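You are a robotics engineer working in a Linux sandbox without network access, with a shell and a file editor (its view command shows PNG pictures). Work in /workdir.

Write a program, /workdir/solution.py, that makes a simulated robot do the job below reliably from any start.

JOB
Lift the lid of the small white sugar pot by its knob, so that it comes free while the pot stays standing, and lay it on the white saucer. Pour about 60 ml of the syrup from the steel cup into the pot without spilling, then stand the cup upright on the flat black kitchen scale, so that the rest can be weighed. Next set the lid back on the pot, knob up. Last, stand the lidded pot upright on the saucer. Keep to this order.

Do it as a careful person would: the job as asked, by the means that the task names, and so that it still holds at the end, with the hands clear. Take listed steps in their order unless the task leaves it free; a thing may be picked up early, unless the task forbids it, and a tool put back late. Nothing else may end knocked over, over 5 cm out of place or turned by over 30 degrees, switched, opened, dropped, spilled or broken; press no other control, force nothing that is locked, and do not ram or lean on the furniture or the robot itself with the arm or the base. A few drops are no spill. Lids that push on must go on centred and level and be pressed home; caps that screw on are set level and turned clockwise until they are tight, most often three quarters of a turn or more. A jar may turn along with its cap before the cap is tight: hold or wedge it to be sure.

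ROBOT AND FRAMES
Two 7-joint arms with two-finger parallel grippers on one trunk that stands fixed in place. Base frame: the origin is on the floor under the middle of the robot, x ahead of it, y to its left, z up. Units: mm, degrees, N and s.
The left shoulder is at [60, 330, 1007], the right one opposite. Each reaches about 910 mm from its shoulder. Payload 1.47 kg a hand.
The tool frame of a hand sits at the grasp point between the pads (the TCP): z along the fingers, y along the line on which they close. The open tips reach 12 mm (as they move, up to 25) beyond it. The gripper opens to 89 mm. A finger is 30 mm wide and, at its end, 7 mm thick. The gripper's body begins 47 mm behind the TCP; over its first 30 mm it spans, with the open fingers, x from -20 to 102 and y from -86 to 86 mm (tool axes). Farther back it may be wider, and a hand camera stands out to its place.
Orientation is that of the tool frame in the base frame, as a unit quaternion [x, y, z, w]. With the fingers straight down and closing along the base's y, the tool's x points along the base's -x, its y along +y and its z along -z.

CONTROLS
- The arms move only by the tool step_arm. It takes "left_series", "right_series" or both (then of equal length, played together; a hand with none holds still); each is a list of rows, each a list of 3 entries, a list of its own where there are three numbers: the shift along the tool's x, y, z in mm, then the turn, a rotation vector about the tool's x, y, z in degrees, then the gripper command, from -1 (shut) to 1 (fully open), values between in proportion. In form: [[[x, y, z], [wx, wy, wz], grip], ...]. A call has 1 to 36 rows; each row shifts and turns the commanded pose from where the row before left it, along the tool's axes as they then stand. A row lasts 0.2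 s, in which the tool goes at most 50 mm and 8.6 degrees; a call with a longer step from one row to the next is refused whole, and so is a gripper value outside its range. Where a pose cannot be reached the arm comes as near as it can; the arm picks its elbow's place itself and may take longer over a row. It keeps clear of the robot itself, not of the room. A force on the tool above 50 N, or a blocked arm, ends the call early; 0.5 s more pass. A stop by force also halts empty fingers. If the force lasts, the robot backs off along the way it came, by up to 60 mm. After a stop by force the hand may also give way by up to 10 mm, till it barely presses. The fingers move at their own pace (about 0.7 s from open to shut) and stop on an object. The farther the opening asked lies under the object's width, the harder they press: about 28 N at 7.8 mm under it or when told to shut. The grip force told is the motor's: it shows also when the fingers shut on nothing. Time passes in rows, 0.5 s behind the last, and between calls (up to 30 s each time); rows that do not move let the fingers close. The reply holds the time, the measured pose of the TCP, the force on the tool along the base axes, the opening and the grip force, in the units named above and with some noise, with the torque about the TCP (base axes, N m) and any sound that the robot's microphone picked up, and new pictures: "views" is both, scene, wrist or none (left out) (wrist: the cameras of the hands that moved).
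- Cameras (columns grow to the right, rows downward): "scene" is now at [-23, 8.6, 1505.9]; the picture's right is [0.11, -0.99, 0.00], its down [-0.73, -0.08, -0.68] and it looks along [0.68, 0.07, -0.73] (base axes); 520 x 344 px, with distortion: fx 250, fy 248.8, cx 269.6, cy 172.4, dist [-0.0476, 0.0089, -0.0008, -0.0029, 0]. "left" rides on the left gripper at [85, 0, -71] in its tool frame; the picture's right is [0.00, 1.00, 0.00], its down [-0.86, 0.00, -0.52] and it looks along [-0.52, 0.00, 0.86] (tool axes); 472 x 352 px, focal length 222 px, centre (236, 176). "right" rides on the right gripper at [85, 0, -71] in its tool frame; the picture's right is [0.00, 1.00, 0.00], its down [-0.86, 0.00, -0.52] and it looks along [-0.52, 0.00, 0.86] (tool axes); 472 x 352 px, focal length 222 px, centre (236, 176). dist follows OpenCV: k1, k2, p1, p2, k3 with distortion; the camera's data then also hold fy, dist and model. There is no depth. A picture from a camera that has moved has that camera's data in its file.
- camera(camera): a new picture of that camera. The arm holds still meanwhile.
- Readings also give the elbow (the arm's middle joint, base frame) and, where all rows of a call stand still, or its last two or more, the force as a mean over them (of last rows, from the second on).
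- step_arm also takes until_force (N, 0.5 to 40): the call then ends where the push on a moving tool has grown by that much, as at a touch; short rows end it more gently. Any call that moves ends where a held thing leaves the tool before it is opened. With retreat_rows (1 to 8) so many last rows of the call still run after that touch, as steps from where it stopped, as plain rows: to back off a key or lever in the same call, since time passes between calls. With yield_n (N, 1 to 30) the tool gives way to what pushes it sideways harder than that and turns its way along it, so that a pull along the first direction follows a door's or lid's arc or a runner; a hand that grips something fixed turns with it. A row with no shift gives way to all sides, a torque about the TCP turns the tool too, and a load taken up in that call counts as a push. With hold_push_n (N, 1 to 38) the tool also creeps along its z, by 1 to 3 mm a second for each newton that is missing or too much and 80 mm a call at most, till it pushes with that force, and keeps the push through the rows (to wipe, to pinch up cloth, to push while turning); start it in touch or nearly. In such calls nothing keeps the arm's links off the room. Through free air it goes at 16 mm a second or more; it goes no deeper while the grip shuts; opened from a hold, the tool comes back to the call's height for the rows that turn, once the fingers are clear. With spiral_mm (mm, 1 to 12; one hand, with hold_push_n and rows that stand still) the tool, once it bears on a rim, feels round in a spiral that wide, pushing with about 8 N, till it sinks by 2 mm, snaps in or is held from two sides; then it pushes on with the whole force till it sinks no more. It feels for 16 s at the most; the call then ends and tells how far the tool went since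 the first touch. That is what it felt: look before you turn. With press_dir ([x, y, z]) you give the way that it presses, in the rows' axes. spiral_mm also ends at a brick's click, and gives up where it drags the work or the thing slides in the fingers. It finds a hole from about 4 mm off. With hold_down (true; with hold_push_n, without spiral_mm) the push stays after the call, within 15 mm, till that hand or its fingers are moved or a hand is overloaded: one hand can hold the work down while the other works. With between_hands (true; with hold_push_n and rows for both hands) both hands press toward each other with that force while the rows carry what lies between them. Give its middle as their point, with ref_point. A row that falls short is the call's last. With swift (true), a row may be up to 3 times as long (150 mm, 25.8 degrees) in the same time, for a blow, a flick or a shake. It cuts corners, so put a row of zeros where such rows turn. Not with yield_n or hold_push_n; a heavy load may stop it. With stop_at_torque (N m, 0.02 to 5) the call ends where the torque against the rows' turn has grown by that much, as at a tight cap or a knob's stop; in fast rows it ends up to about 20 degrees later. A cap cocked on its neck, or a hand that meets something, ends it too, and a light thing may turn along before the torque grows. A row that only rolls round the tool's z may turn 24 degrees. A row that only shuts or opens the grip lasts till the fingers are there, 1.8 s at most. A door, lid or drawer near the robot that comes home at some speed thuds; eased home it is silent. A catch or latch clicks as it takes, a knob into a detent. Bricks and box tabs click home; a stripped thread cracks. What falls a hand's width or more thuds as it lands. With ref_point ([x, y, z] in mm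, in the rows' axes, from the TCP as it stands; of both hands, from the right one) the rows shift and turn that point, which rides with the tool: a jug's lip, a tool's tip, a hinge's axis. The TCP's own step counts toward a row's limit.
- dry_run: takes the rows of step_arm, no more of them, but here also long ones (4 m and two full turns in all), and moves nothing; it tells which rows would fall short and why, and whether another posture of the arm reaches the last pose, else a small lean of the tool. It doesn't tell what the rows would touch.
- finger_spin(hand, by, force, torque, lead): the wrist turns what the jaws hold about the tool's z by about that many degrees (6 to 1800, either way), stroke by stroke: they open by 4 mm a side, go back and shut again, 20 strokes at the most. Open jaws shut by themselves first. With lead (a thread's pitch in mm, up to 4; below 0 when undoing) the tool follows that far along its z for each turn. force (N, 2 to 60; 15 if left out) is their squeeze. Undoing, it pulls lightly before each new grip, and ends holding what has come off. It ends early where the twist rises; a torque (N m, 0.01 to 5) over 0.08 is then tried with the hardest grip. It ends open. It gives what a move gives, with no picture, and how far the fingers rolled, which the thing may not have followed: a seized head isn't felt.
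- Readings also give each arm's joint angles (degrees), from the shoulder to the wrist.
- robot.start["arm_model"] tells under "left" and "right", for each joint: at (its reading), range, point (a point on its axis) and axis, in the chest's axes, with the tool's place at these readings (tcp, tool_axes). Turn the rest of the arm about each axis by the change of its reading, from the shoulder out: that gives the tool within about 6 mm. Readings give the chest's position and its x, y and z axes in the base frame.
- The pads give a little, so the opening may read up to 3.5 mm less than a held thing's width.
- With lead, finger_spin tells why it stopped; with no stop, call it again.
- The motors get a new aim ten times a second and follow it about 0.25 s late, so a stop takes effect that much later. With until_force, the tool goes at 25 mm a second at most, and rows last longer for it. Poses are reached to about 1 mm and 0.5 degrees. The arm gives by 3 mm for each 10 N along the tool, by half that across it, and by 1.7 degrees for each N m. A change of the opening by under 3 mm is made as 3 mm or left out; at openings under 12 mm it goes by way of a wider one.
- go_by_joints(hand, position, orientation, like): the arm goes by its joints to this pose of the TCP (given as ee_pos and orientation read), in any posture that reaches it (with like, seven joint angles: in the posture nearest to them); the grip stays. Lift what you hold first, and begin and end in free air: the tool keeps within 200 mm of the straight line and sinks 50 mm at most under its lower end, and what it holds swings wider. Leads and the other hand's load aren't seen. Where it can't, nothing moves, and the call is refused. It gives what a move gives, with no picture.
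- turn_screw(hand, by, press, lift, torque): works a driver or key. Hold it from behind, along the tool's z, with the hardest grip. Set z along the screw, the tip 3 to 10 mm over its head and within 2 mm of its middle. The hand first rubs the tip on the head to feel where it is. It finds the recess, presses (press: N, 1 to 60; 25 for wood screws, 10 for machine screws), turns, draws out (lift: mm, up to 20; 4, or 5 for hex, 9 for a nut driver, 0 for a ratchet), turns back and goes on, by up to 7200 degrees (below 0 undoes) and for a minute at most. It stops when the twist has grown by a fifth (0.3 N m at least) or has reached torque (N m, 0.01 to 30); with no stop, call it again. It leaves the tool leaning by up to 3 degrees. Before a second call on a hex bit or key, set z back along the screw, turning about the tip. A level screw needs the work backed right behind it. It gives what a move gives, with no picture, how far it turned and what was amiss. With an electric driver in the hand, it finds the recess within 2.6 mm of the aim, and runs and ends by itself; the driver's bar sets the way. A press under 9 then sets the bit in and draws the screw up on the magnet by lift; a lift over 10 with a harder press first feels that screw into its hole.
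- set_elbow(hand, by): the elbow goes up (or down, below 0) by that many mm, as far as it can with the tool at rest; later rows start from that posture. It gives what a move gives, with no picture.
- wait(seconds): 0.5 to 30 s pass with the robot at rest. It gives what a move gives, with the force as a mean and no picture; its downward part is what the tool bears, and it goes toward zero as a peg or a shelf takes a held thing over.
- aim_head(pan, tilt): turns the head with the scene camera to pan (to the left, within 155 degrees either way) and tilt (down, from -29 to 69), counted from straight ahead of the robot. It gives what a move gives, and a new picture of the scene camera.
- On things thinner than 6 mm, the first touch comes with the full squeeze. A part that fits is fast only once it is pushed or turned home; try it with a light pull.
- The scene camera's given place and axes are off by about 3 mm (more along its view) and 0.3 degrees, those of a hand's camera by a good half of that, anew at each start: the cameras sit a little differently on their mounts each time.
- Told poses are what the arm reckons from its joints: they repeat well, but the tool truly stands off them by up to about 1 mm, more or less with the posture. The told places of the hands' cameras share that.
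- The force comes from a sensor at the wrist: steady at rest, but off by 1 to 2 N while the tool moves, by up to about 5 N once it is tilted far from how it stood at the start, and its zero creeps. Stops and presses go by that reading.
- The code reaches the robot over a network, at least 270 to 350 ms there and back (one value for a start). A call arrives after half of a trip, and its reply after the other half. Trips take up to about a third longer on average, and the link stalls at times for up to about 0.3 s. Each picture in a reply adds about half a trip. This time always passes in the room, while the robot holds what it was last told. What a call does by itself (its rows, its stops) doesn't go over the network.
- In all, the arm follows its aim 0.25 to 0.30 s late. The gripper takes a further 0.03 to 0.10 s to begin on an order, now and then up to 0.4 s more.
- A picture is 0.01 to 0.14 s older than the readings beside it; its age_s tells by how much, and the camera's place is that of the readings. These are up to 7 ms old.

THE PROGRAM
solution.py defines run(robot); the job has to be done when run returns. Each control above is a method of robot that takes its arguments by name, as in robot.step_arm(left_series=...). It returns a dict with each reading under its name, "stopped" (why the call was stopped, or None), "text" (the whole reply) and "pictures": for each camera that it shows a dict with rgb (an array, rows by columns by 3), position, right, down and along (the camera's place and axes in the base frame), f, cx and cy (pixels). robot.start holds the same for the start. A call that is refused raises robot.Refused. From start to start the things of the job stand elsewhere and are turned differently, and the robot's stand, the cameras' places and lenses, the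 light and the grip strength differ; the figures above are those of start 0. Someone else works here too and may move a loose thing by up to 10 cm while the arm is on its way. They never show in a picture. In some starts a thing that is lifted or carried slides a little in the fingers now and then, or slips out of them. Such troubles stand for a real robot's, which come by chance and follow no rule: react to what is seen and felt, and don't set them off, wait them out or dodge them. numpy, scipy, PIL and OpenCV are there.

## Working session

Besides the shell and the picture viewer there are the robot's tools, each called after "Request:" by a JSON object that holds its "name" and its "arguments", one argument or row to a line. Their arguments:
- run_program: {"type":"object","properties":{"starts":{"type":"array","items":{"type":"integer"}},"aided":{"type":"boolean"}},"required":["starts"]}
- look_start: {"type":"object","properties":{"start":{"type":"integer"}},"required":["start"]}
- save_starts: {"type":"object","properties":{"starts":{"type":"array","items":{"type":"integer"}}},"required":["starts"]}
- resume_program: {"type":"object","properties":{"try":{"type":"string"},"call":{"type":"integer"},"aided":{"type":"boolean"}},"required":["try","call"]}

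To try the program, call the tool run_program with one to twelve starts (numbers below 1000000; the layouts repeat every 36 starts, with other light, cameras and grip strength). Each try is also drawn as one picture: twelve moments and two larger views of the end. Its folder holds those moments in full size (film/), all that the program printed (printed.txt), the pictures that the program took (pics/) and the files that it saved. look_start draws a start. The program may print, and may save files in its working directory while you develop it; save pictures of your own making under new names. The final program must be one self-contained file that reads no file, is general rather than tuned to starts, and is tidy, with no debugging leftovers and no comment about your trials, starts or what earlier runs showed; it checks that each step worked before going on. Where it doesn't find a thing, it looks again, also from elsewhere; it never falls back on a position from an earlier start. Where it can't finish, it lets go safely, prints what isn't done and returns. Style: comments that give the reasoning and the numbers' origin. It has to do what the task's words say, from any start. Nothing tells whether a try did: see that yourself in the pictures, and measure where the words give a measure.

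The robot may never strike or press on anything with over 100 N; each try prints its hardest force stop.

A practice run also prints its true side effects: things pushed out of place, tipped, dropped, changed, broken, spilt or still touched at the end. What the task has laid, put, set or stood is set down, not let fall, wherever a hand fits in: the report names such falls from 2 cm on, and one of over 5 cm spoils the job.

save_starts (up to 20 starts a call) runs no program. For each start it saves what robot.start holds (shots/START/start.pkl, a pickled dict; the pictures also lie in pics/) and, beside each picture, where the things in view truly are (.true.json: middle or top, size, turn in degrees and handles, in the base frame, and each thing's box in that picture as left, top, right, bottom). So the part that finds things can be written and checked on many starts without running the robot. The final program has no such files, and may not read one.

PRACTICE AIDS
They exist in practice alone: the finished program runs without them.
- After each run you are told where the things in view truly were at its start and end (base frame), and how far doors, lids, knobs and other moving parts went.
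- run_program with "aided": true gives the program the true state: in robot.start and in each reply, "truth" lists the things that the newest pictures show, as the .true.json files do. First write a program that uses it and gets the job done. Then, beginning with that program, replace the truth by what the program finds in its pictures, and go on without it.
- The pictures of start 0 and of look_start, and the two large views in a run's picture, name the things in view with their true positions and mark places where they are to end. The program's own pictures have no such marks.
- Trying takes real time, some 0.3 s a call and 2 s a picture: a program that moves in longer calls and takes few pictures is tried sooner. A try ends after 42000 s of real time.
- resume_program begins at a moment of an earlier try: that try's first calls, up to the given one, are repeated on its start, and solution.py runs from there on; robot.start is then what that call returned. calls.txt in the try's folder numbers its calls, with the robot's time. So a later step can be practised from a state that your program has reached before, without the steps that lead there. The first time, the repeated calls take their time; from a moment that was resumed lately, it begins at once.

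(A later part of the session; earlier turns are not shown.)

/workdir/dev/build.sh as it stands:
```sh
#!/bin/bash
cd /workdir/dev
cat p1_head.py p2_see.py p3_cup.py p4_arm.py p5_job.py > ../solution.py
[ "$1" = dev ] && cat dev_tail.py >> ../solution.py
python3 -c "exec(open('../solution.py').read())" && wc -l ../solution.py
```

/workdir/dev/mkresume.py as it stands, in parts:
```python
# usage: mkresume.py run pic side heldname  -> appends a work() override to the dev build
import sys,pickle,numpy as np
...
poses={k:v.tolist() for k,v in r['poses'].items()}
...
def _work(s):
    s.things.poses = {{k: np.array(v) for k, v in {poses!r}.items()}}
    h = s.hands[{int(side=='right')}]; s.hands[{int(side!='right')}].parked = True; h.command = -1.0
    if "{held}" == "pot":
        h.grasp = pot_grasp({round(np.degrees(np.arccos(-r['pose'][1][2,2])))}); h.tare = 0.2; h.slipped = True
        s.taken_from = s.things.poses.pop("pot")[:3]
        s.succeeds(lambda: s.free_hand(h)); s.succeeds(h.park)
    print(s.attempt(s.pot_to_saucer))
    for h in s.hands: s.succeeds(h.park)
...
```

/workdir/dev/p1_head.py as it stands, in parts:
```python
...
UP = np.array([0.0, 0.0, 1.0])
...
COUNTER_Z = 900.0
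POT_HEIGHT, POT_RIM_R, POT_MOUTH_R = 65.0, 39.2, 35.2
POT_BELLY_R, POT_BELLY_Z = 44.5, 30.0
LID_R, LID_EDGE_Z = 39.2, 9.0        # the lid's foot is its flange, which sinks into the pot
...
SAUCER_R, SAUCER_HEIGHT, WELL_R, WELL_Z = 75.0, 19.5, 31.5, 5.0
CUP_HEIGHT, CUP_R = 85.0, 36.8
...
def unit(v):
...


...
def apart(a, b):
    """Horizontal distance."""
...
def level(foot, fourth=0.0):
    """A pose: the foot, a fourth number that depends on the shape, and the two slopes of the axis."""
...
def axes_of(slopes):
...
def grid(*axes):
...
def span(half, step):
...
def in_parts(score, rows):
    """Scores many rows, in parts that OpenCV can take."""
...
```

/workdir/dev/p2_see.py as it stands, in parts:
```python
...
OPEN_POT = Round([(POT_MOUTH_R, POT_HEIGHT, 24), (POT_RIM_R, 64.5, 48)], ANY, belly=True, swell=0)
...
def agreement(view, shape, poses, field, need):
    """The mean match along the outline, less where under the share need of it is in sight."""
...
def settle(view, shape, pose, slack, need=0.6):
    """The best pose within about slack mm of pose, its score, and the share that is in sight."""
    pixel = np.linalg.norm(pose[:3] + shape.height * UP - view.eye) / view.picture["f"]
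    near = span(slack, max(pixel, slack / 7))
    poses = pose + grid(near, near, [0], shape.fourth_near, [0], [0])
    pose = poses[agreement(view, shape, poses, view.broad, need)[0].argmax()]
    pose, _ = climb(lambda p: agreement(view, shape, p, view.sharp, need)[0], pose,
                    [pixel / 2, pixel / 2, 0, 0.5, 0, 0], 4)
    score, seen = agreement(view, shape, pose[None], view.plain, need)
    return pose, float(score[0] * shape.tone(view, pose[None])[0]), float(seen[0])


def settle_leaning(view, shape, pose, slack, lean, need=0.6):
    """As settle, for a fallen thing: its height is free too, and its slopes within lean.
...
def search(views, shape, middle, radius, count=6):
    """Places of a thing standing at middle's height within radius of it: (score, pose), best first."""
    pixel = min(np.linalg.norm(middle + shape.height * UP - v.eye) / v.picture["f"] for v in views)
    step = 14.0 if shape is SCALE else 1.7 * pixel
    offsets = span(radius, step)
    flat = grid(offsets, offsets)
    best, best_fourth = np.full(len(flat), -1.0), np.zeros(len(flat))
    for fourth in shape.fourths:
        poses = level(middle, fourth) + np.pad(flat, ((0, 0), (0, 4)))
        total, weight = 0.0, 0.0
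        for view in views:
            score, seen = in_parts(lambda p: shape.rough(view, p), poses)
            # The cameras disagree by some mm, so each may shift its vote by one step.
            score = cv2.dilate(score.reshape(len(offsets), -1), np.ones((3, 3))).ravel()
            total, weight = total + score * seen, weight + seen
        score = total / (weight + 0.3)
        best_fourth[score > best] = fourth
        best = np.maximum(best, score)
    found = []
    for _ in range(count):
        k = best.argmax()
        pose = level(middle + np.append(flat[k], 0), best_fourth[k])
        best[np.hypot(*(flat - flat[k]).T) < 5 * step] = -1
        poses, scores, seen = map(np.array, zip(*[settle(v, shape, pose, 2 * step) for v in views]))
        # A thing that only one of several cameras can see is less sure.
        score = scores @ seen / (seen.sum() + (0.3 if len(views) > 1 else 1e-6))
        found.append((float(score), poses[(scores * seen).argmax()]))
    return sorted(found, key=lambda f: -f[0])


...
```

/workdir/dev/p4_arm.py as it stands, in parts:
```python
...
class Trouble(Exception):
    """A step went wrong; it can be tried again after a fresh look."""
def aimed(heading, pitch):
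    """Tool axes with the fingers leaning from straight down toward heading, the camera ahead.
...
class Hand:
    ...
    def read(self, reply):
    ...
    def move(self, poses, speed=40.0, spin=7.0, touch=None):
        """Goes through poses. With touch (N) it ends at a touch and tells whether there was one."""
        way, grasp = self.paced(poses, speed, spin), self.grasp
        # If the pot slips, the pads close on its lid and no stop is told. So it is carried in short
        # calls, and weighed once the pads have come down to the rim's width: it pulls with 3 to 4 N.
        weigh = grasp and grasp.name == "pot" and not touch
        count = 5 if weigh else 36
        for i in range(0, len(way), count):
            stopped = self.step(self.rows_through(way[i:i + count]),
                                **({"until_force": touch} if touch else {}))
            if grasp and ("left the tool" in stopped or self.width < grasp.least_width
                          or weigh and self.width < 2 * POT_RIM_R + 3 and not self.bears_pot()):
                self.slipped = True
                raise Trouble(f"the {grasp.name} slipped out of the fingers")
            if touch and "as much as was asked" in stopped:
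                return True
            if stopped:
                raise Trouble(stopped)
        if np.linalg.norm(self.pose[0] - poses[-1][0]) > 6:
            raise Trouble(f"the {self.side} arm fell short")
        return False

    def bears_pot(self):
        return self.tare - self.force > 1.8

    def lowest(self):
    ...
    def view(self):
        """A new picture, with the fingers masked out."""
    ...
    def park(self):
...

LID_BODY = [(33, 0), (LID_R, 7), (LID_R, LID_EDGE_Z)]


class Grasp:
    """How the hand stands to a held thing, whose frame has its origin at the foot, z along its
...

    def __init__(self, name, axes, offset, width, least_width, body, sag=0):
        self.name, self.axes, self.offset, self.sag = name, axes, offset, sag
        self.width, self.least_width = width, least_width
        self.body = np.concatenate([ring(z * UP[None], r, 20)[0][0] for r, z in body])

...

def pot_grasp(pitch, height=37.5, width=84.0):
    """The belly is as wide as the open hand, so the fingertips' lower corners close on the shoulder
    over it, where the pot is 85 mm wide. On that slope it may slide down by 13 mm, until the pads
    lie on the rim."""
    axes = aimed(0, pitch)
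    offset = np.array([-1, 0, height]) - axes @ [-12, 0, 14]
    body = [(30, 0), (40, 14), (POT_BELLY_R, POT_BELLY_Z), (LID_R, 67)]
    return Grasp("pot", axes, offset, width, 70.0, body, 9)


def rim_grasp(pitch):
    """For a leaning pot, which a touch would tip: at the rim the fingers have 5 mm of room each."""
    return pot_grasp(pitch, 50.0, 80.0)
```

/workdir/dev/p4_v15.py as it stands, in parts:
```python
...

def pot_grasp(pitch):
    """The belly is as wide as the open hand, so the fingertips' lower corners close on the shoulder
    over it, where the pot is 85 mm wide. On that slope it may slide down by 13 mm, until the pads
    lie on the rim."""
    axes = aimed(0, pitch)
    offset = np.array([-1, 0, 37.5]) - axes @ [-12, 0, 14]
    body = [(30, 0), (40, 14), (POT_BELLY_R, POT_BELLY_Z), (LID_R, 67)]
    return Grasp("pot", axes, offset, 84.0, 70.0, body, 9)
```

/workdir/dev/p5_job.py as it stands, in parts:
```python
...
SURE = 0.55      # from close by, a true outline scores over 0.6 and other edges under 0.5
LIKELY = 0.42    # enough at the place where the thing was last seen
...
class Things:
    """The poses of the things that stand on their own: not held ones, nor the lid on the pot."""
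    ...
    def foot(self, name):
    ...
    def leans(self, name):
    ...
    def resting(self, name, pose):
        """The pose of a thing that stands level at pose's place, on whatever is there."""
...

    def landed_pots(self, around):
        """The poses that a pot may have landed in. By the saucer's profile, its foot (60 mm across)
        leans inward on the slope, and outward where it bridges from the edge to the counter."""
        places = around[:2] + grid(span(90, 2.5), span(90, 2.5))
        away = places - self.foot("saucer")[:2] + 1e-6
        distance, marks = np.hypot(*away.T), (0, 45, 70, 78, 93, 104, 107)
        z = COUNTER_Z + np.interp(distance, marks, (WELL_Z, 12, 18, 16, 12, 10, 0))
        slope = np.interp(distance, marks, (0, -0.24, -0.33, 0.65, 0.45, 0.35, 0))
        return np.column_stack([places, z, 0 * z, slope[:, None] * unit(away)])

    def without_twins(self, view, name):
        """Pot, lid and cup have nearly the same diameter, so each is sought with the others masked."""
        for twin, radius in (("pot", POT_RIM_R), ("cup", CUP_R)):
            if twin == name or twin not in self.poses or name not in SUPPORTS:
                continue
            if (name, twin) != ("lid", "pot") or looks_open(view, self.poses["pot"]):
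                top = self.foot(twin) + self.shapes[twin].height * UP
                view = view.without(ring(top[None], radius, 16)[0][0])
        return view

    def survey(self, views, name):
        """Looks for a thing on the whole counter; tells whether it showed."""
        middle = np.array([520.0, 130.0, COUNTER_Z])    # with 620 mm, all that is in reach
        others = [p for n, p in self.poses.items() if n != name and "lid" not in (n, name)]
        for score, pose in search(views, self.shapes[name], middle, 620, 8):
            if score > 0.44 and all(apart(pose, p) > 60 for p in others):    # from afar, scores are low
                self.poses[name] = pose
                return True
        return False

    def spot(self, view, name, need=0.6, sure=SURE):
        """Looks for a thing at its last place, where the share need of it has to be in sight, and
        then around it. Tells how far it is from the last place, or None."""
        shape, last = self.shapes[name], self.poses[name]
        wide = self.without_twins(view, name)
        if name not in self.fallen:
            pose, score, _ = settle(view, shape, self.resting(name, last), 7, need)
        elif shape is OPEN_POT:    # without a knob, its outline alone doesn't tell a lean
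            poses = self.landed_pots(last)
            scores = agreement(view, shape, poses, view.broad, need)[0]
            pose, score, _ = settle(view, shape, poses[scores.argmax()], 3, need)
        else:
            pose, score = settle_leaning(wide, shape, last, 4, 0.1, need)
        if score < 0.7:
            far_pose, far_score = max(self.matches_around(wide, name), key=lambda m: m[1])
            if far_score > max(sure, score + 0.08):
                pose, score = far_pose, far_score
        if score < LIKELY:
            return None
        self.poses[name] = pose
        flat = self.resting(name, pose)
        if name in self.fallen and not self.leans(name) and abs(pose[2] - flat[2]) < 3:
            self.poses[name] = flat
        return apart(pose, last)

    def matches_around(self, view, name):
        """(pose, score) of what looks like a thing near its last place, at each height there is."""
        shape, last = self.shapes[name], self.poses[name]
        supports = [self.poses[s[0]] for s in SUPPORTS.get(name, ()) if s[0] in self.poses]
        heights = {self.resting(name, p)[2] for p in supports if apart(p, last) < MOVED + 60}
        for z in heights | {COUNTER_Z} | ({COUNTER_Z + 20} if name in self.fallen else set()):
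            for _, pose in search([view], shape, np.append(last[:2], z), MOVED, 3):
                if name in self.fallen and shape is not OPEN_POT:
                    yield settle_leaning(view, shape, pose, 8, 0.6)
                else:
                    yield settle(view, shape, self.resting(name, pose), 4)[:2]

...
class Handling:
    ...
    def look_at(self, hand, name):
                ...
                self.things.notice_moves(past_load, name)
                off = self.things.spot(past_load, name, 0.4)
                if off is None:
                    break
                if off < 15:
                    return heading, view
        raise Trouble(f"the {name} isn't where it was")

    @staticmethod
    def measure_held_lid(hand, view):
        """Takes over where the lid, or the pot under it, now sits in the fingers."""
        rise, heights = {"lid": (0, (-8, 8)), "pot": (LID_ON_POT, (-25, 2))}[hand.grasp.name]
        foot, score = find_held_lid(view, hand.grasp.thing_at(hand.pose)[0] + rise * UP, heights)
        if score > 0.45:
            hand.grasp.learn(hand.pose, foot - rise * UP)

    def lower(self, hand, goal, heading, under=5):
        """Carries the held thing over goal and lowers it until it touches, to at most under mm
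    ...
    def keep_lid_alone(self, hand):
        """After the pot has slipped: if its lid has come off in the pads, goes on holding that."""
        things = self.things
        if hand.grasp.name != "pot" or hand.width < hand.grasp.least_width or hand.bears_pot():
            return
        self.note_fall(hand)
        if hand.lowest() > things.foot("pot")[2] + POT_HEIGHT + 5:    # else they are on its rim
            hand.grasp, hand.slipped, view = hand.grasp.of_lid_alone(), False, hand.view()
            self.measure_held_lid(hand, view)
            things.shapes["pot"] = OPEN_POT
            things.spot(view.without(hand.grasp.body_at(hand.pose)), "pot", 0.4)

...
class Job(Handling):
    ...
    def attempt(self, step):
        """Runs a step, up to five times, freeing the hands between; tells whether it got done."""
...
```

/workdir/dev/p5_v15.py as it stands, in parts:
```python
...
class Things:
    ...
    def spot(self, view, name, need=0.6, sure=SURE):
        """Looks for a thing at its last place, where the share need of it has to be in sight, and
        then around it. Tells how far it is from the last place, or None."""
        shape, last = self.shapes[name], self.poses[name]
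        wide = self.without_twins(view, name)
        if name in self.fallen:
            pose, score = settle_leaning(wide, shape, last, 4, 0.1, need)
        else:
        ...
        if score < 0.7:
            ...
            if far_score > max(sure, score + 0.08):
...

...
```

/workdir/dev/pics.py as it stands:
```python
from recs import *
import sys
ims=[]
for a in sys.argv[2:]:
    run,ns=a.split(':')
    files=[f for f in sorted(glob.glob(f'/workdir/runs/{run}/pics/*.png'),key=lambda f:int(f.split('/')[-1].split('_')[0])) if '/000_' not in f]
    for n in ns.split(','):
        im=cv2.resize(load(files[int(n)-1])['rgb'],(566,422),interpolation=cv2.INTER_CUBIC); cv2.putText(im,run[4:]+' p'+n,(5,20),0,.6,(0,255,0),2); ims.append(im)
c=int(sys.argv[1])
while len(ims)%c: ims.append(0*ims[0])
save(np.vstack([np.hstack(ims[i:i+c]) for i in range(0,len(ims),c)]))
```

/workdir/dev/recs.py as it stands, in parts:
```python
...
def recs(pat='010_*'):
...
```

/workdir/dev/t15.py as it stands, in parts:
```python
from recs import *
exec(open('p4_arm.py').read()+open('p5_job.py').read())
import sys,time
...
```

View /tmp/a.png

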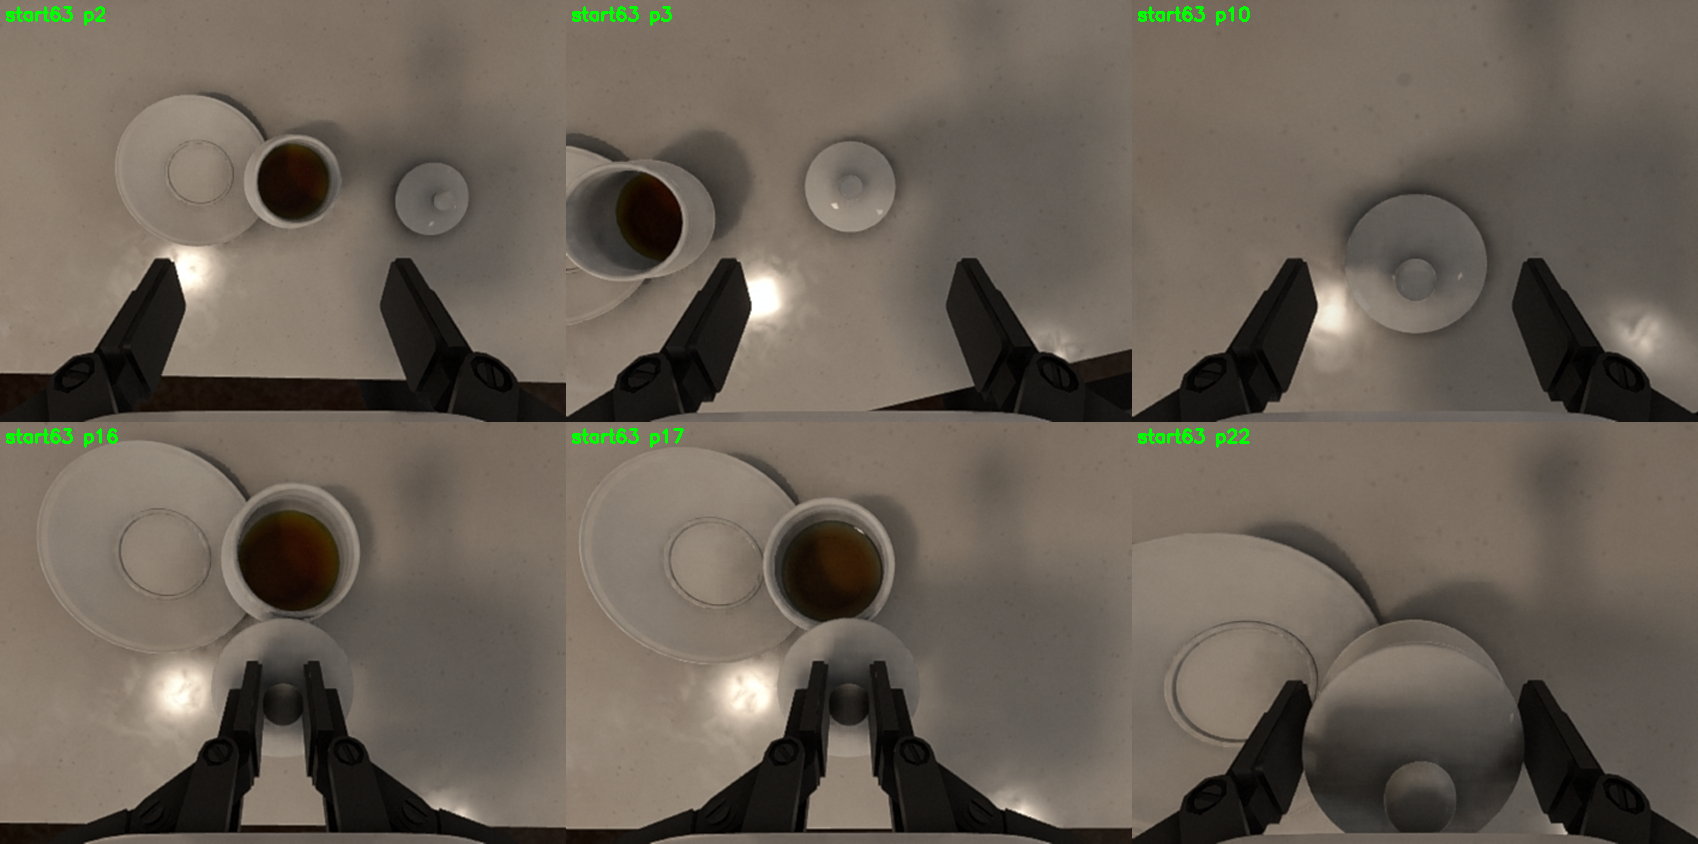

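```bash
cd /workdir/dev; python3 - <<'E'
s=open('mkresume.py').read()
s=s.replace("    print(s.attempt(","""    else:
        h.command = 1.0; s.things.shapes["pot"] = OPEN_POT; s.things.fallen = {{"pot", "lid"}}; s.things.poses["pot"] = level([642.6, 344.1, 900])
        s.look_at(h, "pot"); s.look_at(h, "lid"); h.park()
    print(s.attempt(""")
open('mkresume.py','w').write(s)
E
./build.sh dev; python3 mkresume.py 016_start63 37 left none
```

```text
1554 ../solution.py
```

Request:
{"name": "resume_program", "arguments": {
  "try": "016_start63",
  "call": 126,
  "aided": true
}}

```text
start 63: the program ran to its end; ended at 606 s after 178 calls; force stops 0; side effects: none; picture: runs/018_start63/film.png
truly, at the start (base frame, mm): sugar bowl lid middle [680.0, 136.0, 976.0], turned 0.0 degrees; saucer middle [648.0, 431.0, 910.0], turned -91.0 degrees; steel grounds cup middle [562.0, -27.0, 943.0], turned 36.0 degrees; sugar bowl middle [680.0, 136.0, 932.0], turned 0.0 degrees; kitchen scale pan top [612.0, -234.0, 918.0], turned 90.0 degrees
truly, at the end (base frame, mm): sugar bowl lid middle [620.0, 200.0, 918.0], turned -88.0 degrees; saucer middle [651.0, 433.0, 910.0], turned -94.0 degrees; steel grounds cup middle [612.0, -234.0, 961.0], turned 28.0 degrees; sugar bowl middle [638.0, 323.0, 940.0], turned 18.0 degrees; kitchen scale pan top [612.0, -234.0, 918.0], turned 90.0 degrees
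truly, parts that move: top near back drawers near drawer slides from 0 (shut) to 475 (open) mm: 0 at the start, 0 to 0 on the way, 0 at the end; kitchen scale tare button slides from 0 (shut) to 2 (open) mm: -0 at the start, -0 to -0 on the way, -0 at the end; second near back drawers near drawer slides from 0 (shut) to 475 (open) mm: 0 at the start, 0 to 0 on the way, 0 at the end
315s c35 p10 TROUBLE couldn't take the pot
332s c46 p14 MOVED lid [671.0, 176.0, 918.0] [608.0, 118.0, 918.0] tilt 0
401s c80 p22 TROUBLE the lid doesn't sink into the pot
468s c114 p31 TROUBLE couldn't take the pot
526s c144 p39 TROUBLE couldn't take the pot
602s c177 p47 TROUBLE couldn't take the pot
False
```

```bash
cd /workdir/runs; cat 018_start63/dev.log | cut -c1-170 | head -50
```

```text
248s c2 p1 spot pot off 5.0 [638.9 340.7 913.1  -2. ][ -2.4 -28.7] sc 0.82 seen 1.00 T[639, 327, 886]t24 err 13.7
251s c4 p2 spot lid off 7.6 [670.1 175.4 900.    0. ] sc 0.92 seen 9.00 T[671, 176, 900]t0 err 1.1
259s c9 p3 spot pot off 20.2 [637.6 320.6 900.    0. ] sc 0.79 seen 1.00 T[639, 327, 886]t24 err 6.5
262s c11 p4 spot pot off 19.9 [638.9 340.5 912.8  -2. ][ -2.3 -28. ] sc 0.71 seen 1.00 T[639, 327, 886]t24 err 13.5
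278s c17 p5 spot pot off 20.2 [637.7 320.4 900.    0. ] sc 0.81 seen 1.00 T[639, 327, 886]t24 err 6.8
280s c19 p6 spot pot off 20.7 [639.8 340.9 912.7  -2. ][ -2.3 -27.8] sc 0.73 seen 1.00 T[639, 327, 886]t24 err 14.0
297s c25 p7 spot pot off 2.4 [640.7 338.8 912.2  -2. ][ -2.2 -26.3] sc 0.85 seen 1.00 T[639, 327, 886]t24 err 11.9
300s c27 p8 spot pot off 18.1 [638.6 320.8 900.    0. ] sc 0.77 seen 1.00 T[639, 327, 886]t24 err 6.2
309s c32 p9 spot pot off 20.2 [638.7 341.  912.8  -2. ][ -2.8 -27.9] sc 0.82 seen 1.00 T[639, 327, 886]t24 err 14.0
312s c34 p10 spot pot off 23.3 [636.  317.9 900.    0. ] sc 0.67 seen 1.00 T[639, 327, 886]t24 err 9.6
315s c35 p10 TROUBLE couldn't take the pot
Trouble: couldn't take the pot
322s c39 p11 spot pot off 23.0 [638.8 340.7 912.7  -2. ][ -2.8 -27.6] sc 0.86 seen 1.00 T[639, 327, 886]t24 err 13.7
325s c42 p12 spot lid off 0.1 [670.1 175.5 900.    0. ] sc 0.88 seen 9.00 T[671, 176, 900]t0 err 1.0
328s c44 p13 spot lid off 0.3 [670.1 175.2 900.    0. ] sc 0.92 seen 9.00 T[671, 176, 900]t0 err 1.2
332s c46 p14 MOVED lid [671.0, 176.0, 918.0] [608.0, 118.0, 918.0] tilt 0
332s c46 p14 spot lid off 86.9 [606.4 116.  902.7   0. ][20.9 20.3] sc 0.61 seen 9.00 T[608, 118, 900]t0 err 2.5
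343s c50 p15 spot lid off 1.1 [607.3 116.7 900.    0. ] sc 0.91 seen 9.00 T[608, 118, 900]t0 err 1.5
346s c52 p16 spot lid off 0.1 [607.4 116.7 900.    0. ] sc 0.95 seen 9.00 T[608, 118, 900]t0 err 1.5
350s c54 p17 spot lid off 0.2 [607.2 116.8 900.    0. ] sc 0.91 seen 9.00 T[608, 118, 900]t0 err 1.5
352s c55 p17 grip w 19.5 z 948.2
354s c56 p17 take left lid w 19.5 gf 27.2 pitch 25 spare 155 q [40.4, 16.1, -13.0, 103.1, -24.2, 53.5, 80.1] mount [ 2.3  0.  -0.9]
358s c58 p18 spot pot off 0.9 [639.6 341.  912.8  -2. ][ -2.7 -27.9] sc 0.77 seen 0.92 T[639, 327, 886]t24 err 14.1
358s c58 p18 find_held_lid shift [-0.3 -0.7 -8.4] sc 0.91 foot [564.7 339.  980.3] w [19.2] T[565, 340, 980]t1
364s c60 p18 lower lid over 15.0 dxy [-0.1 -0.3] F [-0.2, 0.8, 0.6] w 19.2
368s c63 p19 spot pot off 0.8 [639.  340.5 912.9  -2. ][ -2.5 -28.3] sc 0.83 seen 0.94 T[639, 326, 887]t24 err 14.5
368s c63 p19 find_held_lid shift [0.6 0.4 0.1] sc 0.87 foot [563.8 339.3 988.7] w [19.2] T[564, 340, 988]t1
374s c65 p19 lower lid over 14.8 dxy [1.2 0.8] F [-0.5, 0.9, 0.0] w 19.2
377s c68 p20 spot pot off 1.9 [638.9 338.5 912.1  -2. ][ -2.4 -25.9] sc 0.82 seen 0.94 T[639, 326, 887]t23 err 12.5
377s c68 p20 find_held_lid shift [ 0.3  0.2 -0.1] sc 0.87 foot [563.5 339.  988.6] w [19.2] T[564, 340, 988]t1
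383s c70 p20 lower lid over 14.9 dxy [ 0.6 -0.2] F [-0.7, 1.1, 0.7] w 19.2
386s c73 p21 spot pot off 0.7 [638.5 338.  912.2  -2. ][ -2.5 -26.3] sc 0.79 seen 0.92 T[639, 325, 887]t23 err 13.0
386s c73 p21 find_held_lid shift [-0.9 -0.5 -0.6] sc 0.85 foot [562.8 337.1 987.9] w [19.2] T[563, 338, 988]t1
392s c75 p21 lower lid over 14.5 dxy [-0.1 -0.3] F [-0.5, 0.7, 0.1] w 19.2
395s c78 p22 spot pot off 0.7 [638.5 337.3 912.1  -2. ][ -2.5 -25.9] sc 0.79 seen 0.93 T[638, 324, 887]t23 err 13.3
395s c78 p22 find_held_lid shift [0.2 0.1 0.4] sc 0.86 foot [563.5 336.5 987.8] w [19.2] T[564, 337, 988]t1
401s c80 p22 lower lid over 14.0 dxy [0.8 0.5] F [-0.1, 0.7, 0.2] w 19.2
401s c80 p22 TROUBLE the lid doesn't sink into the pot
Trouble: the lid doesn't sink into the pot
412s c82 p22 lower lid over -0.5 dxy [1.  0.1] F [0.0, 0.6, 0.8] w 19.2
420s c87 p23 spot lid off 0.8 [619.7 199.5 900.   -0.1] sc 0.91 seen 1.00 T[620, 200, 900]t0 err 0.5
429s c92 p24 spot pot off 4.8 [639.7 332.7 911.   -2. ][ -2.1 -22.9] sc 0.87 seen 1.00 T[638, 323, 887]t22 err 9.8
432s c94 p25 spot pot off 19.3 [636.7 313.6 900.    0. ] sc 0.79 seen 1.00 T[638, 323, 887]t22 err 9.5
441s c99 p26 spot pot off 21.8 [637.8 335.4 911.7  -2. ][ -2.2 -24.8] sc 0.83 seen 1.00 T[638, 323, 887]t22 err 12.4
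444s c101 p27 spot pot off 10.1 [636.2 325.4 904.5  -2. ][-1.1 -9. ] sc 0.74 seen 1.00 T[638, 323, 887]t22 err 3.0
450s c105 p28 spot pot off 12.6 [636.2 312.8 900.    0. ] sc 0.82 seen 1.00 T[638, 323, 887]t22 err 10.4
453s c107 p29 spot pot off 22.4 [637.7 335.1 911.6  -2. ][ -2.3 -24.4] sc 0.68 seen 1.00 T[638, 323, 887]t22 err 12.1
462s c111 p30 spot pot off 19.3 [637.2 315.8 900.    0. ] sc 0.82 seen 1.00 T[638, 323, 887]t22 err 7.3
465s c113 p31 spot pot off 19.6 [638.4 335.3 911.7  -2. ][ -2.1 -24.7] sc 0.76 seen 1.00 T[638, 323, 887]t22 err 12.3
468s c114 p31 TROUBLE couldn't take the pot
```

```bash
cd /workdir/dev; python3 - <<'E'
s=open('p5_job.py').read()
i=s.index('    def landed_pots'); j=s.index('    def without_twins')
s=s[:i]+'''    def landed_pot(self, view, need):
        """The pose and score of the open pot after a fall. Its outline alone hardly tells a lean,
        but the saucer's profile does: the pot's foot, 60 mm across, leans inward on the slope, and
        outward where it bridges from the edge to the counter."""
        places = self.foot("pot")[:2] + grid(span(110, 2.5), span(110, 2.5))
        away = places - self.foot("saucer")[:2] + 1e-6
        distance, marks = np.hypot(*away.T), (0, 45, 70, 78, 93, 105, 128)
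        z = COUNTER_Z + np.interp(distance, marks, (WELL_Z, 12, 18, 16, 12, 10, 0))
        slope = np.interp(distance, marks, (0, -0.24, -0.33, 0.65, 0.45, 0.35, 0))
        poses = np.column_stack([places, z, 0 * z, slope[:, None] * unit(away)])
        scores = in_parts(lambda p: agreement(view, OPEN_POT, p, view.broad, need)[0], poses)
        return max((settle(view, OPEN_POT, pose, 3, need)[:2] for pose in poses[np.argsort(-scores)[:5]]),
                   key=lambda m: m[1])

'''+s[j:]
i=s.index('    def spot('); j=s.index('    def matches_around')
s=s[:i]+'''    def spot(self, view, name, need=0.6, sure=SURE):
        """Looks for a thing at its last place, where the share need of it has to be in sight, and
        then around it. Tells how far its top is from the last place, or None."""
        shape, last = self.shapes[name], self.poses[name]
        if name in self.fallen and shape is OPEN_POT:
            pose, score = self.landed_pot(view, need)
        else:
            wide = self.without_twins(view, name)
            if name in self.fallen:
                pose, score = settle_leaning(wide, shape, last, 4, 0.1, need)
            else:
                pose, score, _ = settle(view, shape, self.resting(name, last), 7, need)
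            if score < 0.7:
                far_pose, far_score = max(self.matches_around(wide, name), key=lambda m: m[1])
                if far_score > max(sure, score + 0.08):
                    pose, score = far_pose, far_score
        if score < LIKELY:
            return None
        self.poses[name], flat = pose, self.resting(name, pose)
        if not self.leans(name) and abs(pose[2] - flat[2]) < 3:
            self.poses[name] = flat
        return apart(*(p[:3] + shape.height * axes_of(p[4:]) for p in (pose, last)))

'''+s[j:]
s=s.replace("if name in self.fallen and shape is not OPEN_POT:","if name in self.fallen:")
s=s.replace('''            self.measure_held_lid(hand, view)
            over = self.lower(''','''            if self.things.leans("pot"):
                raise Trouble("the pot leans, and the lid would tip it")
            self.measure_held_lid(hand, view)
            over = self.lower(''')
open('p5_job.py','w').write(s)
E
cat > t23.py <<'E'
from recs import *
exec(open('/workdir/dev/p4_arm.py').read()+open('/workdir/dev/p5_job.py').read())
import time
for pat,pics in (('018_start63',(1,3,4,5,6,8,10,18,25,26,27,28,30)),('017_start63',(2,4,16,17)),('016_start63',(37,39,46))):
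  for r in recs(pat):
    if r['pic'] not in pics: continue
    v=view(r); th=Things(); th.poses={k:p for k,p in r['poses'].items() if k!='lid'}; th.shapes['pot']=OPEN_POT; th.fallen={'pot'}
    th.poses['pot']=level([642.6,344.1,900])
    t=time.time(); off=th.spot(v,'pot'); p=th.poses['pot']; ax=axes_of(p[4:]); T=r['truth']['sugar bowl']
    print(r['pic'],'mid err',p[:3]+32.5*ax-T['centre'],'tilt',np.degrees(np.arccos(ax[2])).round(),T['tilt'],round(time.time()-t,1), agreement(v,OPEN_POT,p[None],v.plain,.6)[0]*10)
E
python3 t23.py
```

```text
1 mid err [-1.7 -1.   0.8] tilt 25.0 24 0.2 [8.2]
3 mid err [-2.4 -1.   0.3] tilt 23.0 24 0.2 [7.2]
4 mid err [ 0.4 -2.9  0.4] tilt 23.0 24 0.2 [8.3]
5 mid err [-1.3 -0.6  1.1] tilt 27.0 24 0.2 [7.3]
6 mid err [ 0.4 -1.8  1.1] tilt 27.0 24 0.2 [8.3]
8 mid err [ 0.6 -1.4  1.1] tilt 27.0 24 0.2 [8.6]
10 mid err [-1.6 -0.2  1.4] tilt 28.0 24 0.2 [8.4]
18 mid err [ 3.6 17.1 -8.5] tilt 0.0 24 0.2 [0.]
25 mid err [ 0.7 -2.4  1.2] tilt 22.0 22 0.2 [8.7]
26 mid err [-0.8  0.3  2.1] tilt 27.0 22 0.2 [7.1]
27 mid err [-1.  -0.   1.8] tilt 25.0 22 0.2 [8.4]
28 mid err [ 2.8 -1.2  1.2] tilt 22.0 22 0.2 [6.2]
30 mid err [-0.8 -0.2  1.5] tilt 24.0 22 0.2 [7.4]
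2 mid err [2.6 3.3 9.1] tilt 24.0 10 0.2 [6.7]
4 mid err [2.  2.7 9.3] tilt 23.0 10 0.2 [6.8]
16 mid err [-3.5  3.1  9.1] tilt 24.0 10 0.2 [6.2]
17 mid err [-5.4  2.3 11.7] tilt 25.0 3 0.2 [5.5]
37 mid err [ 0.4 -1.   0.6] tilt 24.0 25 0.2 [8.]
39 mid err [0.1 0.1 1.4] tilt 28.0 25 0.2 [8.]
46 mid err [-0.4 -0.8  0.6] tilt 24.0 23 0.2 [7.6]
```

```bash
cd /workdir/dev; cat > t24.py <<'E'
from recs import *
exec(open('/workdir/dev/p4_arm.py').read()+open('/workdir/dev/p5_job.py').read())
for r in recs('018_start63'):
    if r['pic'] not in (18,19): continue
    v=view(r); th=Things(); th.poses={k:p for k,p in r['poses'].items() if k!='lid'}; th.shapes['pot']=OPEN_POT; th.fallen={'pot'}
    th.poses['pot']=level([642.6,344.1,900])
    for need in (.4,.6): print(th.landed_pot(v,need))
E
python3 t24.py
```

```text
(array([660.9, 244.7, 900. ,  -2. ,   0. ,   0. ]), 0.3307042761522068)
(array([660.9, 244.7, 900. ,  -2. ,   0. ,   0. ]), 0.22046951743480453)
(array([640.3, 342.5, 914.3,  -2. ,  -0.1,  -0.6]), 0.7767200129936798)
(array([640.3, 342.5, 914.3,  -2. ,  -0.1,  -0.6]), 0.7767200129936798)
```

```bash
cd /workdir/dev; python3 - <<'E'
s=open('p5_job.py').read()
s=s.replace('''        places = self.foot("pot")[:2] + grid(span(110, 2.5), span(110, 2.5))
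''','''        near = span(110, 1.7 * view.pixel(self.foot("pot") + POT_HEIGHT * UP))
        places = self.foot("pot")[:2] + grid(near, near)
''')
open('p5_job.py','w').write(s)
s=open('p2_see.py').read()
s=s.replace('''    @staticmethod
    def at(image''','''    def pixel(self, point):
        """The size of a pixel at a point."""
        return np.linalg.norm(point - self.eye) / self.picture["f"]

    @staticmethod
    def at(image''')
s=s.replace('pixel = np.linalg.norm(pose[:3] + shape.height * UP - view.eye) / view.picture["f"]','pixel = view.pixel(pose[:3] + shape.height * UP)')
s=s.replace('pixel = min(np.linalg.norm(middle + shape.height * UP - v.eye) / v.picture["f"] for v in views)','pixel = min(v.pixel(middle + shape.height * UP) for v in views)')
open('p2_see.py','w').write(s)
E
python3 t23.py | sed -n '2p;8p;12p;14,17p'; ./build.sh dev; python3 mkresume.py 016_start63 37 left none
```

```text
3 mid err [-2.3 -0.7  0.5] tilt 24.0 24 0.3 [7.1]
18 mid err [ 3.6 17.1 -8.5] tilt 0.0 24 0.3 [0.]
28 mid err [ 2.8 -1.4  1.1] tilt 22.0 22 0.5 [6.2]
2 mid err [-0.2  4.6  9.8] tilt 21.0 10 0.3 [6.5]
4 mid err [-0.8  9.2 10.3] tilt 19.0 10 0.3 [6.8]
16 mid err [-3.6  2.9  9. ] tilt 24.0 10 0.6 [6.2]
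17 mid err [-8.   1.7 13.5] tilt 18.0 3 0.6 [5.6]
1563 ../solution.py
```

Request:
{"name": "resume_program", "arguments": {
  "try": "016_start63",
  "call": 126,
  "aided": true
}}

```text
start 63: the program ran to its end; ended at 384 s after 69 calls; force stops 0; side effects: none; picture: runs/019_start63/film.png
truly, at the start (base frame, mm): sugar bowl lid middle [680.0, 136.0, 976.0], turned 0.0 degrees; saucer middle [648.0, 431.0, 910.0], turned -91.0 degrees; steel grounds cup middle [562.0, -27.0, 943.0], turned 36.0 degrees; sugar bowl middle [680.0, 136.0, 932.0], turned 0.0 degrees; kitchen scale pan top [612.0, -234.0, 918.0], turned 90.0 degrees
truly, at the end (base frame, mm): sugar bowl lid middle [671.0, 176.0, 918.0], turned -36.0 degrees; saucer middle [651.0, 433.0, 910.0], turned -94.0 degrees; steel grounds cup middle [612.0, -234.0, 961.0], turned 28.0 degrees; sugar bowl middle [633.0, 57.0, 932.0], turned -82.0 degrees; kitchen scale pan top [612.0, -234.0, 918.0], turned 90.0 degrees
truly, parts that move: top near back drawers near drawer slides from 0 (shut) to 475 (open) mm: 0 at the start, 0 to 0 on the way, 0 at the end; kitchen scale tare button slides from 0 (shut) to 2 (open) mm: -0 at the start, -0 to -0 on the way, -0 at the end; second near back drawers near drawer slides from 0 (shut) to 475 (open) mm: 0 at the start, 0 to 0 on the way, 0 at the end
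276s c18 p6 TROUBLE the pot slipped out of the fingers
291s c26 p7 MOVED pot [639.0, 327.0, 941.0] [638.0, 324.0, 941.0] tilt 22
339s c51 p14 TROUBLE the pot slipped out of the fingers
348s c53 p15 TROUBLE the left arm fell short
384s c69 p19 TROUBLE no arm can take the lid where it has to go
384s c69 p19 TROUBLE no arm can take the lid where it has to go
384s c69 p19 TROUBLE no arm can take the lid where it has to go
False
```

```bash
cd /workdir/runs; cat 019_start63/dev.log | cut -c1-170 | head -24
```

```text
248s c2 p1 spot pot off 32.7 [638.8 340.4 912.8  -2. ][ -2.6 -27.8] sc 0.84 seen 1.00 T[639, 327, 886]t24 err 13.4
250s c4 p2 spot pot off 0.5 [639.1 340.8 912.7  -2. ][ -2.7 -27.7] sc 0.86 seen 1.00 T[639, 327, 886]t24 err 13.8
253s c6 p3 spot lid off 6.9 [669.6 175.3 900.6   0. ][9.2 3.2] sc 0.89 seen 9.00 T[671, 176, 900]t0 err 1.5
262s c11 p4 spot pot off 2.3 [640.6 339.4 912.8  -2. ][ -2.7 -28. ] sc 0.85 seen 1.00 T[639, 327, 886]t24 err 12.5
264s c13 p5 spot pot off 1.7 [639.1 344.  914.7  -2. ][ -2.8 -33.3] sc 0.75 seen 1.00 T[639, 327, 886]t24 err 17.0
269s c15 p6 spot pot off 1.5 [639.6 342.1 913.2  -2. ][ -2.8 -29.1] sc 0.63 seen 0.98 T[639, 327, 886]t24 err 15.1
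274s c17 p6 grip w 79.5 z 974.9
276s c18 p6 TROUBLE the pot slipped out of the fingers
Trouble: the pot slipped out of the fingers
277s c19 p6 grip w 79.5 z 984.0
280s c20 p6 rise (np.float64(-55.77801724650408), 1.5) True z 975.0 w 79.5
291s c26 p7 MOVED pot [639.0, 327.0, 941.0] [638.0, 324.0, 941.0] tilt 22
291s c26 p7 spot pot off 26.9 [638.  337.2 912.2  -2. ][ -2.7 -26.2] sc 0.82 seen 1.00 T[638, 324, 887]t22 err 13.2
293s c28 p8 spot pot off 0.2 [638.1 336.6 911.9  -2. ][ -2.6 -25.4] sc 0.82 seen 1.00 T[638, 324, 887]t22 err 12.6
301s c33 p9 spot pot off 2.0 [639.7 335.3 911.8  -2. ][ -2.6 -25.1] sc 0.87 seen 1.00 T[638, 324, 887]t22 err 11.5
304s c35 p10 spot pot off 1.5 [638.4 339.9 913.6  -2. ][ -2.7 -30.1] sc 0.71 seen 1.00 T[638, 324, 887]t22 err 15.9
308s c37 p11 spot pot off 5.7 [633.8 329.2 910.5  -2. ][ -2.9 -21.3] sc 0.62 seen 0.76 T[638, 324, 887]t22 err 6.7
320s c42 p12 spot pot off 6.3 [637.7 335.9 911.4  -2. ][ -2.2 -24. ] sc 0.89 seen 1.00 T[638, 324, 887]t22 err 11.9
323s c44 p13 spot pot off 0.3 [638.2 337.8 912.1  -2. ][ -2.5 -26.1] sc 0.69 seen 1.00 T[638, 324, 887]t22 err 13.8
328s c46 p14 spot pot off 0.4 [638.7 337.1 911.9  -2. ][ -2.5 -25.2] sc 0.62 seen 0.94 T[638, 324, 887]t22 err 13.1
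331s c47 p14 grip w 79.2 z 975.7
333s c48 p14 take left pot w 78.9 gf 26.7 pitch 50 spare 126 q [-20.3, 34.9, 54.8, 90.6, -72.0, 97.4, 118.9] mount [ 2.3  0.  -0.9]
339s c51 p14 TROUBLE the pot slipped out of the fingers
Trouble: the pot slipped out of the fingers
```

```bash
cd /workdir/runs; cat 019_start63/dev.log | cut -c1-170 | sed -n 25,40p;  sed -n '/^c1[4-9] /p;/^c20 /p;/^c4[5-9] /p;/^c5[0-5] /p' 019_start63/q.log | cut -c1-120; cd ../dev; python3 pics.py 3 019_start63:14,15,17
```

```text
339s c52 p15 find_held_lid shift [5.  3.9 1.5] sc 0.80 foot [647.5 314.8 979.7] w [78.9] T[671, 176, 900]t0
339s c52 p15 spot pot off 36.4 [617.2 284.7 900.    0. ] sc 0.52 seen 0.38 T[643, 311, 935]t4 err 36.9
348s c53 p15 TROUBLE the left arm fell short
Trouble: the left arm fell short
349s c54 p15 grip w 77.1 z 973.7
350s c55 p15 rise (np.float64(-48.422646961437295), 1.5) True z 973.6 w 77.1
366s c62 p16 spot pot off 94.0 [655.8 199.  900.    0. ] sc 0.51 seen 1.00 T[633, 57, 900]t0 err 143.8
370s c64 p17 spot pot off 18.1 [663.4 182.5 900.    0. ] sc 0.51 seen 1.00 T[633, 57, 900]t0 err 129.2
373s c66 p18 spot lid off 125.9 [669.9 175.4 900.    0. ] sc 0.89 seen 9.00 T[671, 176, 900]t0 err 1.3
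380s c68 p19 spot lid off 0.5 [670.3 175.7 899.8   0. ][ 0.6 -0.9] sc 0.92 seen 9.00 T[671, 176, 900]t0 err 0.8
384s c69 p19 TROUBLE no arm can take the lid where it has to go
Trouble: no arm can take the lid where it has to go
384s c69 p19 TROUBLE no arm can take the lid where it has to go
Trouble: no arm can take the lid where it has to go
384s c69 p19 TROUBLE no arm can take the lid where it has to go
Trouble: no arm can take the lid where it has to go
c14 l [637, 313, 976] q [-18, 38, 54, 90, -77, 102, 122] w 88.5 F [0.5, 0.4, -1.6]
c16 l [638, 314, 975] q [-20, 38, 56, 91, -76, 100, 122] w 88.5 F [0.2, 0.5, -1.4]
c17 l [638, 314, 975] q [-20, 37, 56, 91, -76, 100, 122] w 79.5 F [-0.1, 0.7, -1.4]
c18 l [638, 309, 984] q [-20, 38, 57, 90, -76, 101, 121] w 79.5 F [-0.1, -0.2, -3.1]
c19 l [637, 310, 984] q [-20, 38, 58, 90, -76, 102, 121] w 79.5 F [0.5, 0.7, -4.2]
c20 l [637, 310, 975] q [-20, 38, 57, 91, -76, 101, 122] w 79.5 F [0.4, 0.9, -3.8]
c45 l [637, 314, 975] q [-21, 36, 55, 91, -72, 97, 119] w 88.8 F [0.3, 0.7, -1.0]
c47 l [637, 313, 976] q [-21, 35, 55, 92, -72, 97, 120] w 79.2 F [0.2, 0.6, -1.0]
c48 l [637, 310, 985] q [-20, 35, 55, 91, -72, 97, 119] w 78.9 F [0.1, 0.7, -4.0]
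c49 l [640, 328, 1001] q [-34, 31, 62, 91, -59, 86, 110] w 78.9 F [-0.1, 0.2, -3.5]
c50 l [642, 331, 1008] q [-46, 30, 70, 95, -54, 78, 96] w 78.9 F [-0.5, 1.2, -3.1]
c51 l [646, 314, 1008] q [-56, 29, 78, 102, -56, 68, 81] w 78.9 F [-0.2, 0.6, -2.7]
c53 l [636, 55, 974] q [-36, 48, 82, 101, -64, 55, 37] w 77.1 F [0.7, 7.6, 18.4]
c54 l [636, 55, 974] q [-36, 48, 82, 100, -64, 56, 37] w 77.1 F [-0.3, 8.8, 18.7]
c55 l [636, 54, 974] q [-36, 47, 82, 100, -64, 55, 36] w 77.1 F [-1.1, 0.7, 0.7]
```

View /tmp/a.png

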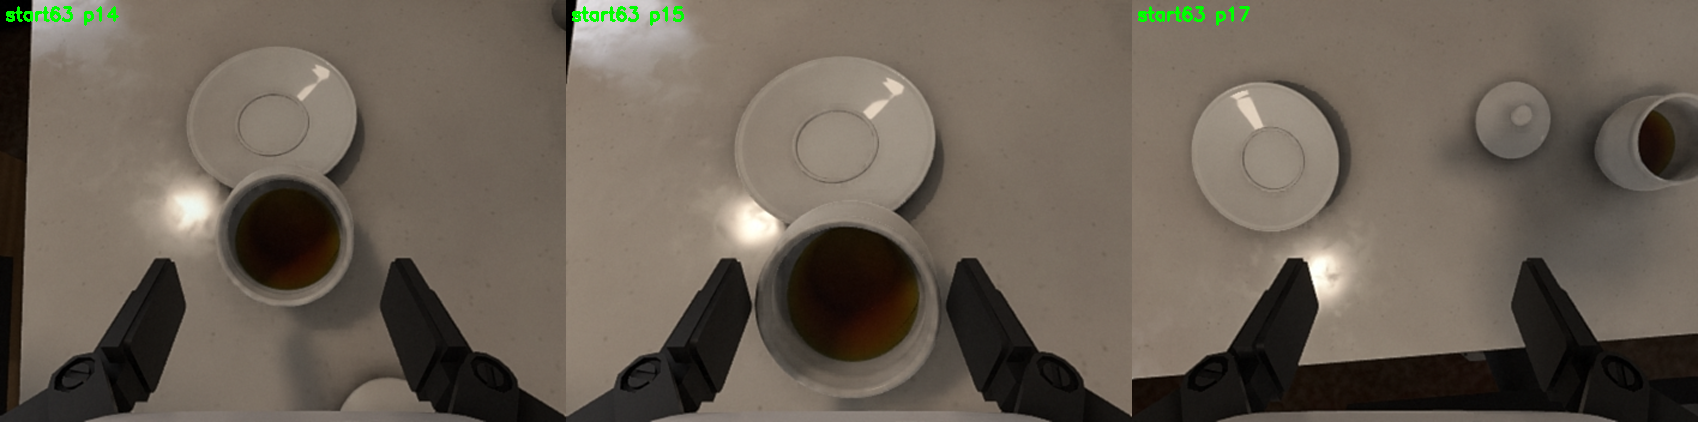

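```bash
cd /workdir/dev; cat > ed.py <<'E'
def sub(f, pairs):
    s=open(f).read()
    for a,b in pairs:
        assert s.count(a)==1,(a,s.count(a))
        s=s.replace(a,b)
    open(f,'w').write(s)
E
python3 - <<'E'
from ed import sub
sub('p4_arm.py',[
('''        weigh = grasp and grasp.name == "pot" and not touch
''','''        weigh = grasp and grasp.with_lid and not touch
'''),
('''        return self.tare - self.force > 1.8
''','''        if self.tare - self.force < 2.5:    # in doubt, it takes a steadier reading at rest
            self.read(self.robot.wait(seconds=0.5))
        return self.tare - self.force > 1.8
'''),
('least_width, body, sag=0):','least_width, body, sag=0, with_lid=False):'),
('self.width, self.least_width = width, least_width','self.width, self.least_width, self.with_lid = width, least_width, with_lid'),
('''def pot_grasp(pitch, height=37.5, width=84.0):''','''def pot_grasp(pitch):'''),
('''    offset = np.array([-1, 0, height]) - axes @ [-12, 0, 14]
    body = [(30, 0), (40, 14), (POT_BELLY_R, POT_BELLY_Z), (LID_R, 67)]
    return Grasp("pot", axes, offset, width, 70.0, body, 9)
''','''    return Grasp("pot", axes, [-1, 0, 37.5] - axes @ PAD_CORNER, 84.0, 70.0, POT_BODY, 9, True)
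'''),
('''    """For a leaning pot, which a touch would tip: at the rim the fingers have 5 mm of room each."""
    return pot_grasp(pitch, 50.0, 80.0)
''','''    """For the open pot when it leans, and a touch would tip it: here each finger has 5 mm of room."""
    axes = aimed(0, pitch)
    return Grasp("pot", axes, [-1, 0, 50.0] - axes @ PAD_CORNER, 80.0, 70.0, POT_BODY)
'''),
('''LID_BODY = [(33, 0), (LID_R, 7), (LID_R, LID_EDGE_Z)]
''','''PAD_CORNER = np.array([-12.0, 0.0, 14.0])    # the lowest point of the wide open pads that touches
LID_BODY = [(33, 0), (LID_R, 7), (LID_R, LID_EDGE_Z)]
POT_BODY = [(30, 0), (40, 14), (POT_BELLY_R, POT_BELLY_Z), (LID_R, 67)]
'''),
])
sub('p5_job.py',[
('''if hand.grasp.name != "pot" or hand.width''','''if not hand.grasp.with_lid or hand.width'''),
('''(("pot", POT_RIM_R), ("cup", CUP_R)):''','''(("pot", POT_RIM_R), ("lid", LID_R), ("cup", CUP_R)):'''),
('''        others = [p for n, p in self.poses.items() if n != name and "lid" not in (n, name)]
''','''        others = [p for n, p in self.poses.items()
                  if n != name and (name == "pot" or "lid" not in (n, name))]    # a lid lies on others
'''),
('''        if name in self.fallen and shape is OPEN_POT:
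            pose, score = self.landed_pot(view, need)
        else:
            wide = self.without_twins(view, name)
''','''        wide = self.without_twins(view, name)
        if name in self.fallen and shape is OPEN_POT:
            pose, score = self.landed_pot(wide, need)
            score *= score > sure
        else:
'''),
])
E
./build.sh dev; python3 mkresume.py 016_start63 37 left none
```

```text
1568 ../solution.py
```

Request:
{"name": "resume_program", "arguments": {
  "try": "016_start63",
  "call": 126,
  "aided": true
}}

```text
start 63: the program ran to its end; ended at 432 s after 97 calls; force stops 0; side effects: none; picture: runs/020_start63/film.png
truly, at the start (base frame, mm): sugar bowl lid middle [680.0, 136.0, 976.0], turned 0.0 degrees; saucer middle [648.0, 431.0, 910.0], turned -91.0 degrees; steel grounds cup middle [562.0, -27.0, 943.0], turned 36.0 degrees; sugar bowl middle [680.0, 136.0, 932.0], turned 0.0 degrees; kitchen scale pan top [612.0, -234.0, 918.0], turned 90.0 degrees
truly, at the end (base frame, mm): sugar bowl lid middle [651.0, 434.0, 982.0], turned -2.0 degrees; saucer middle [651.0, 433.0, 910.0], turned -94.0 degrees; steel grounds cup middle [612.0, -234.0, 961.0], turned 28.0 degrees; sugar bowl middle [652.0, 433.0, 939.0], turned -46.0 degrees; kitchen scale pan top [612.0, -234.0, 918.0], turned 90.0 degrees
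truly, parts that move: top near back drawers near drawer slides from 0 (shut) to 475 (open) mm: 0 at the start, 0 to 0 on the way, 0 at the end; kitchen scale tare button slides from 0 (shut) to 2 (open) mm: -0 at the start, -0 to -0 on the way, -0 at the end; second near back drawers near drawer slides from 0 (shut) to 475 (open) mm: 0 at the start, 0 to 0 on the way, 0 at the end
338s c45 p13 MOVED pot [639.0, 327.0, 941.0] [644.0, 280.0, 932.0] tilt 0
350s c55 p17 MOVED lid [671.0, 176.0, 918.0] [608.0, 118.0, 918.0] tilt 0
True
```

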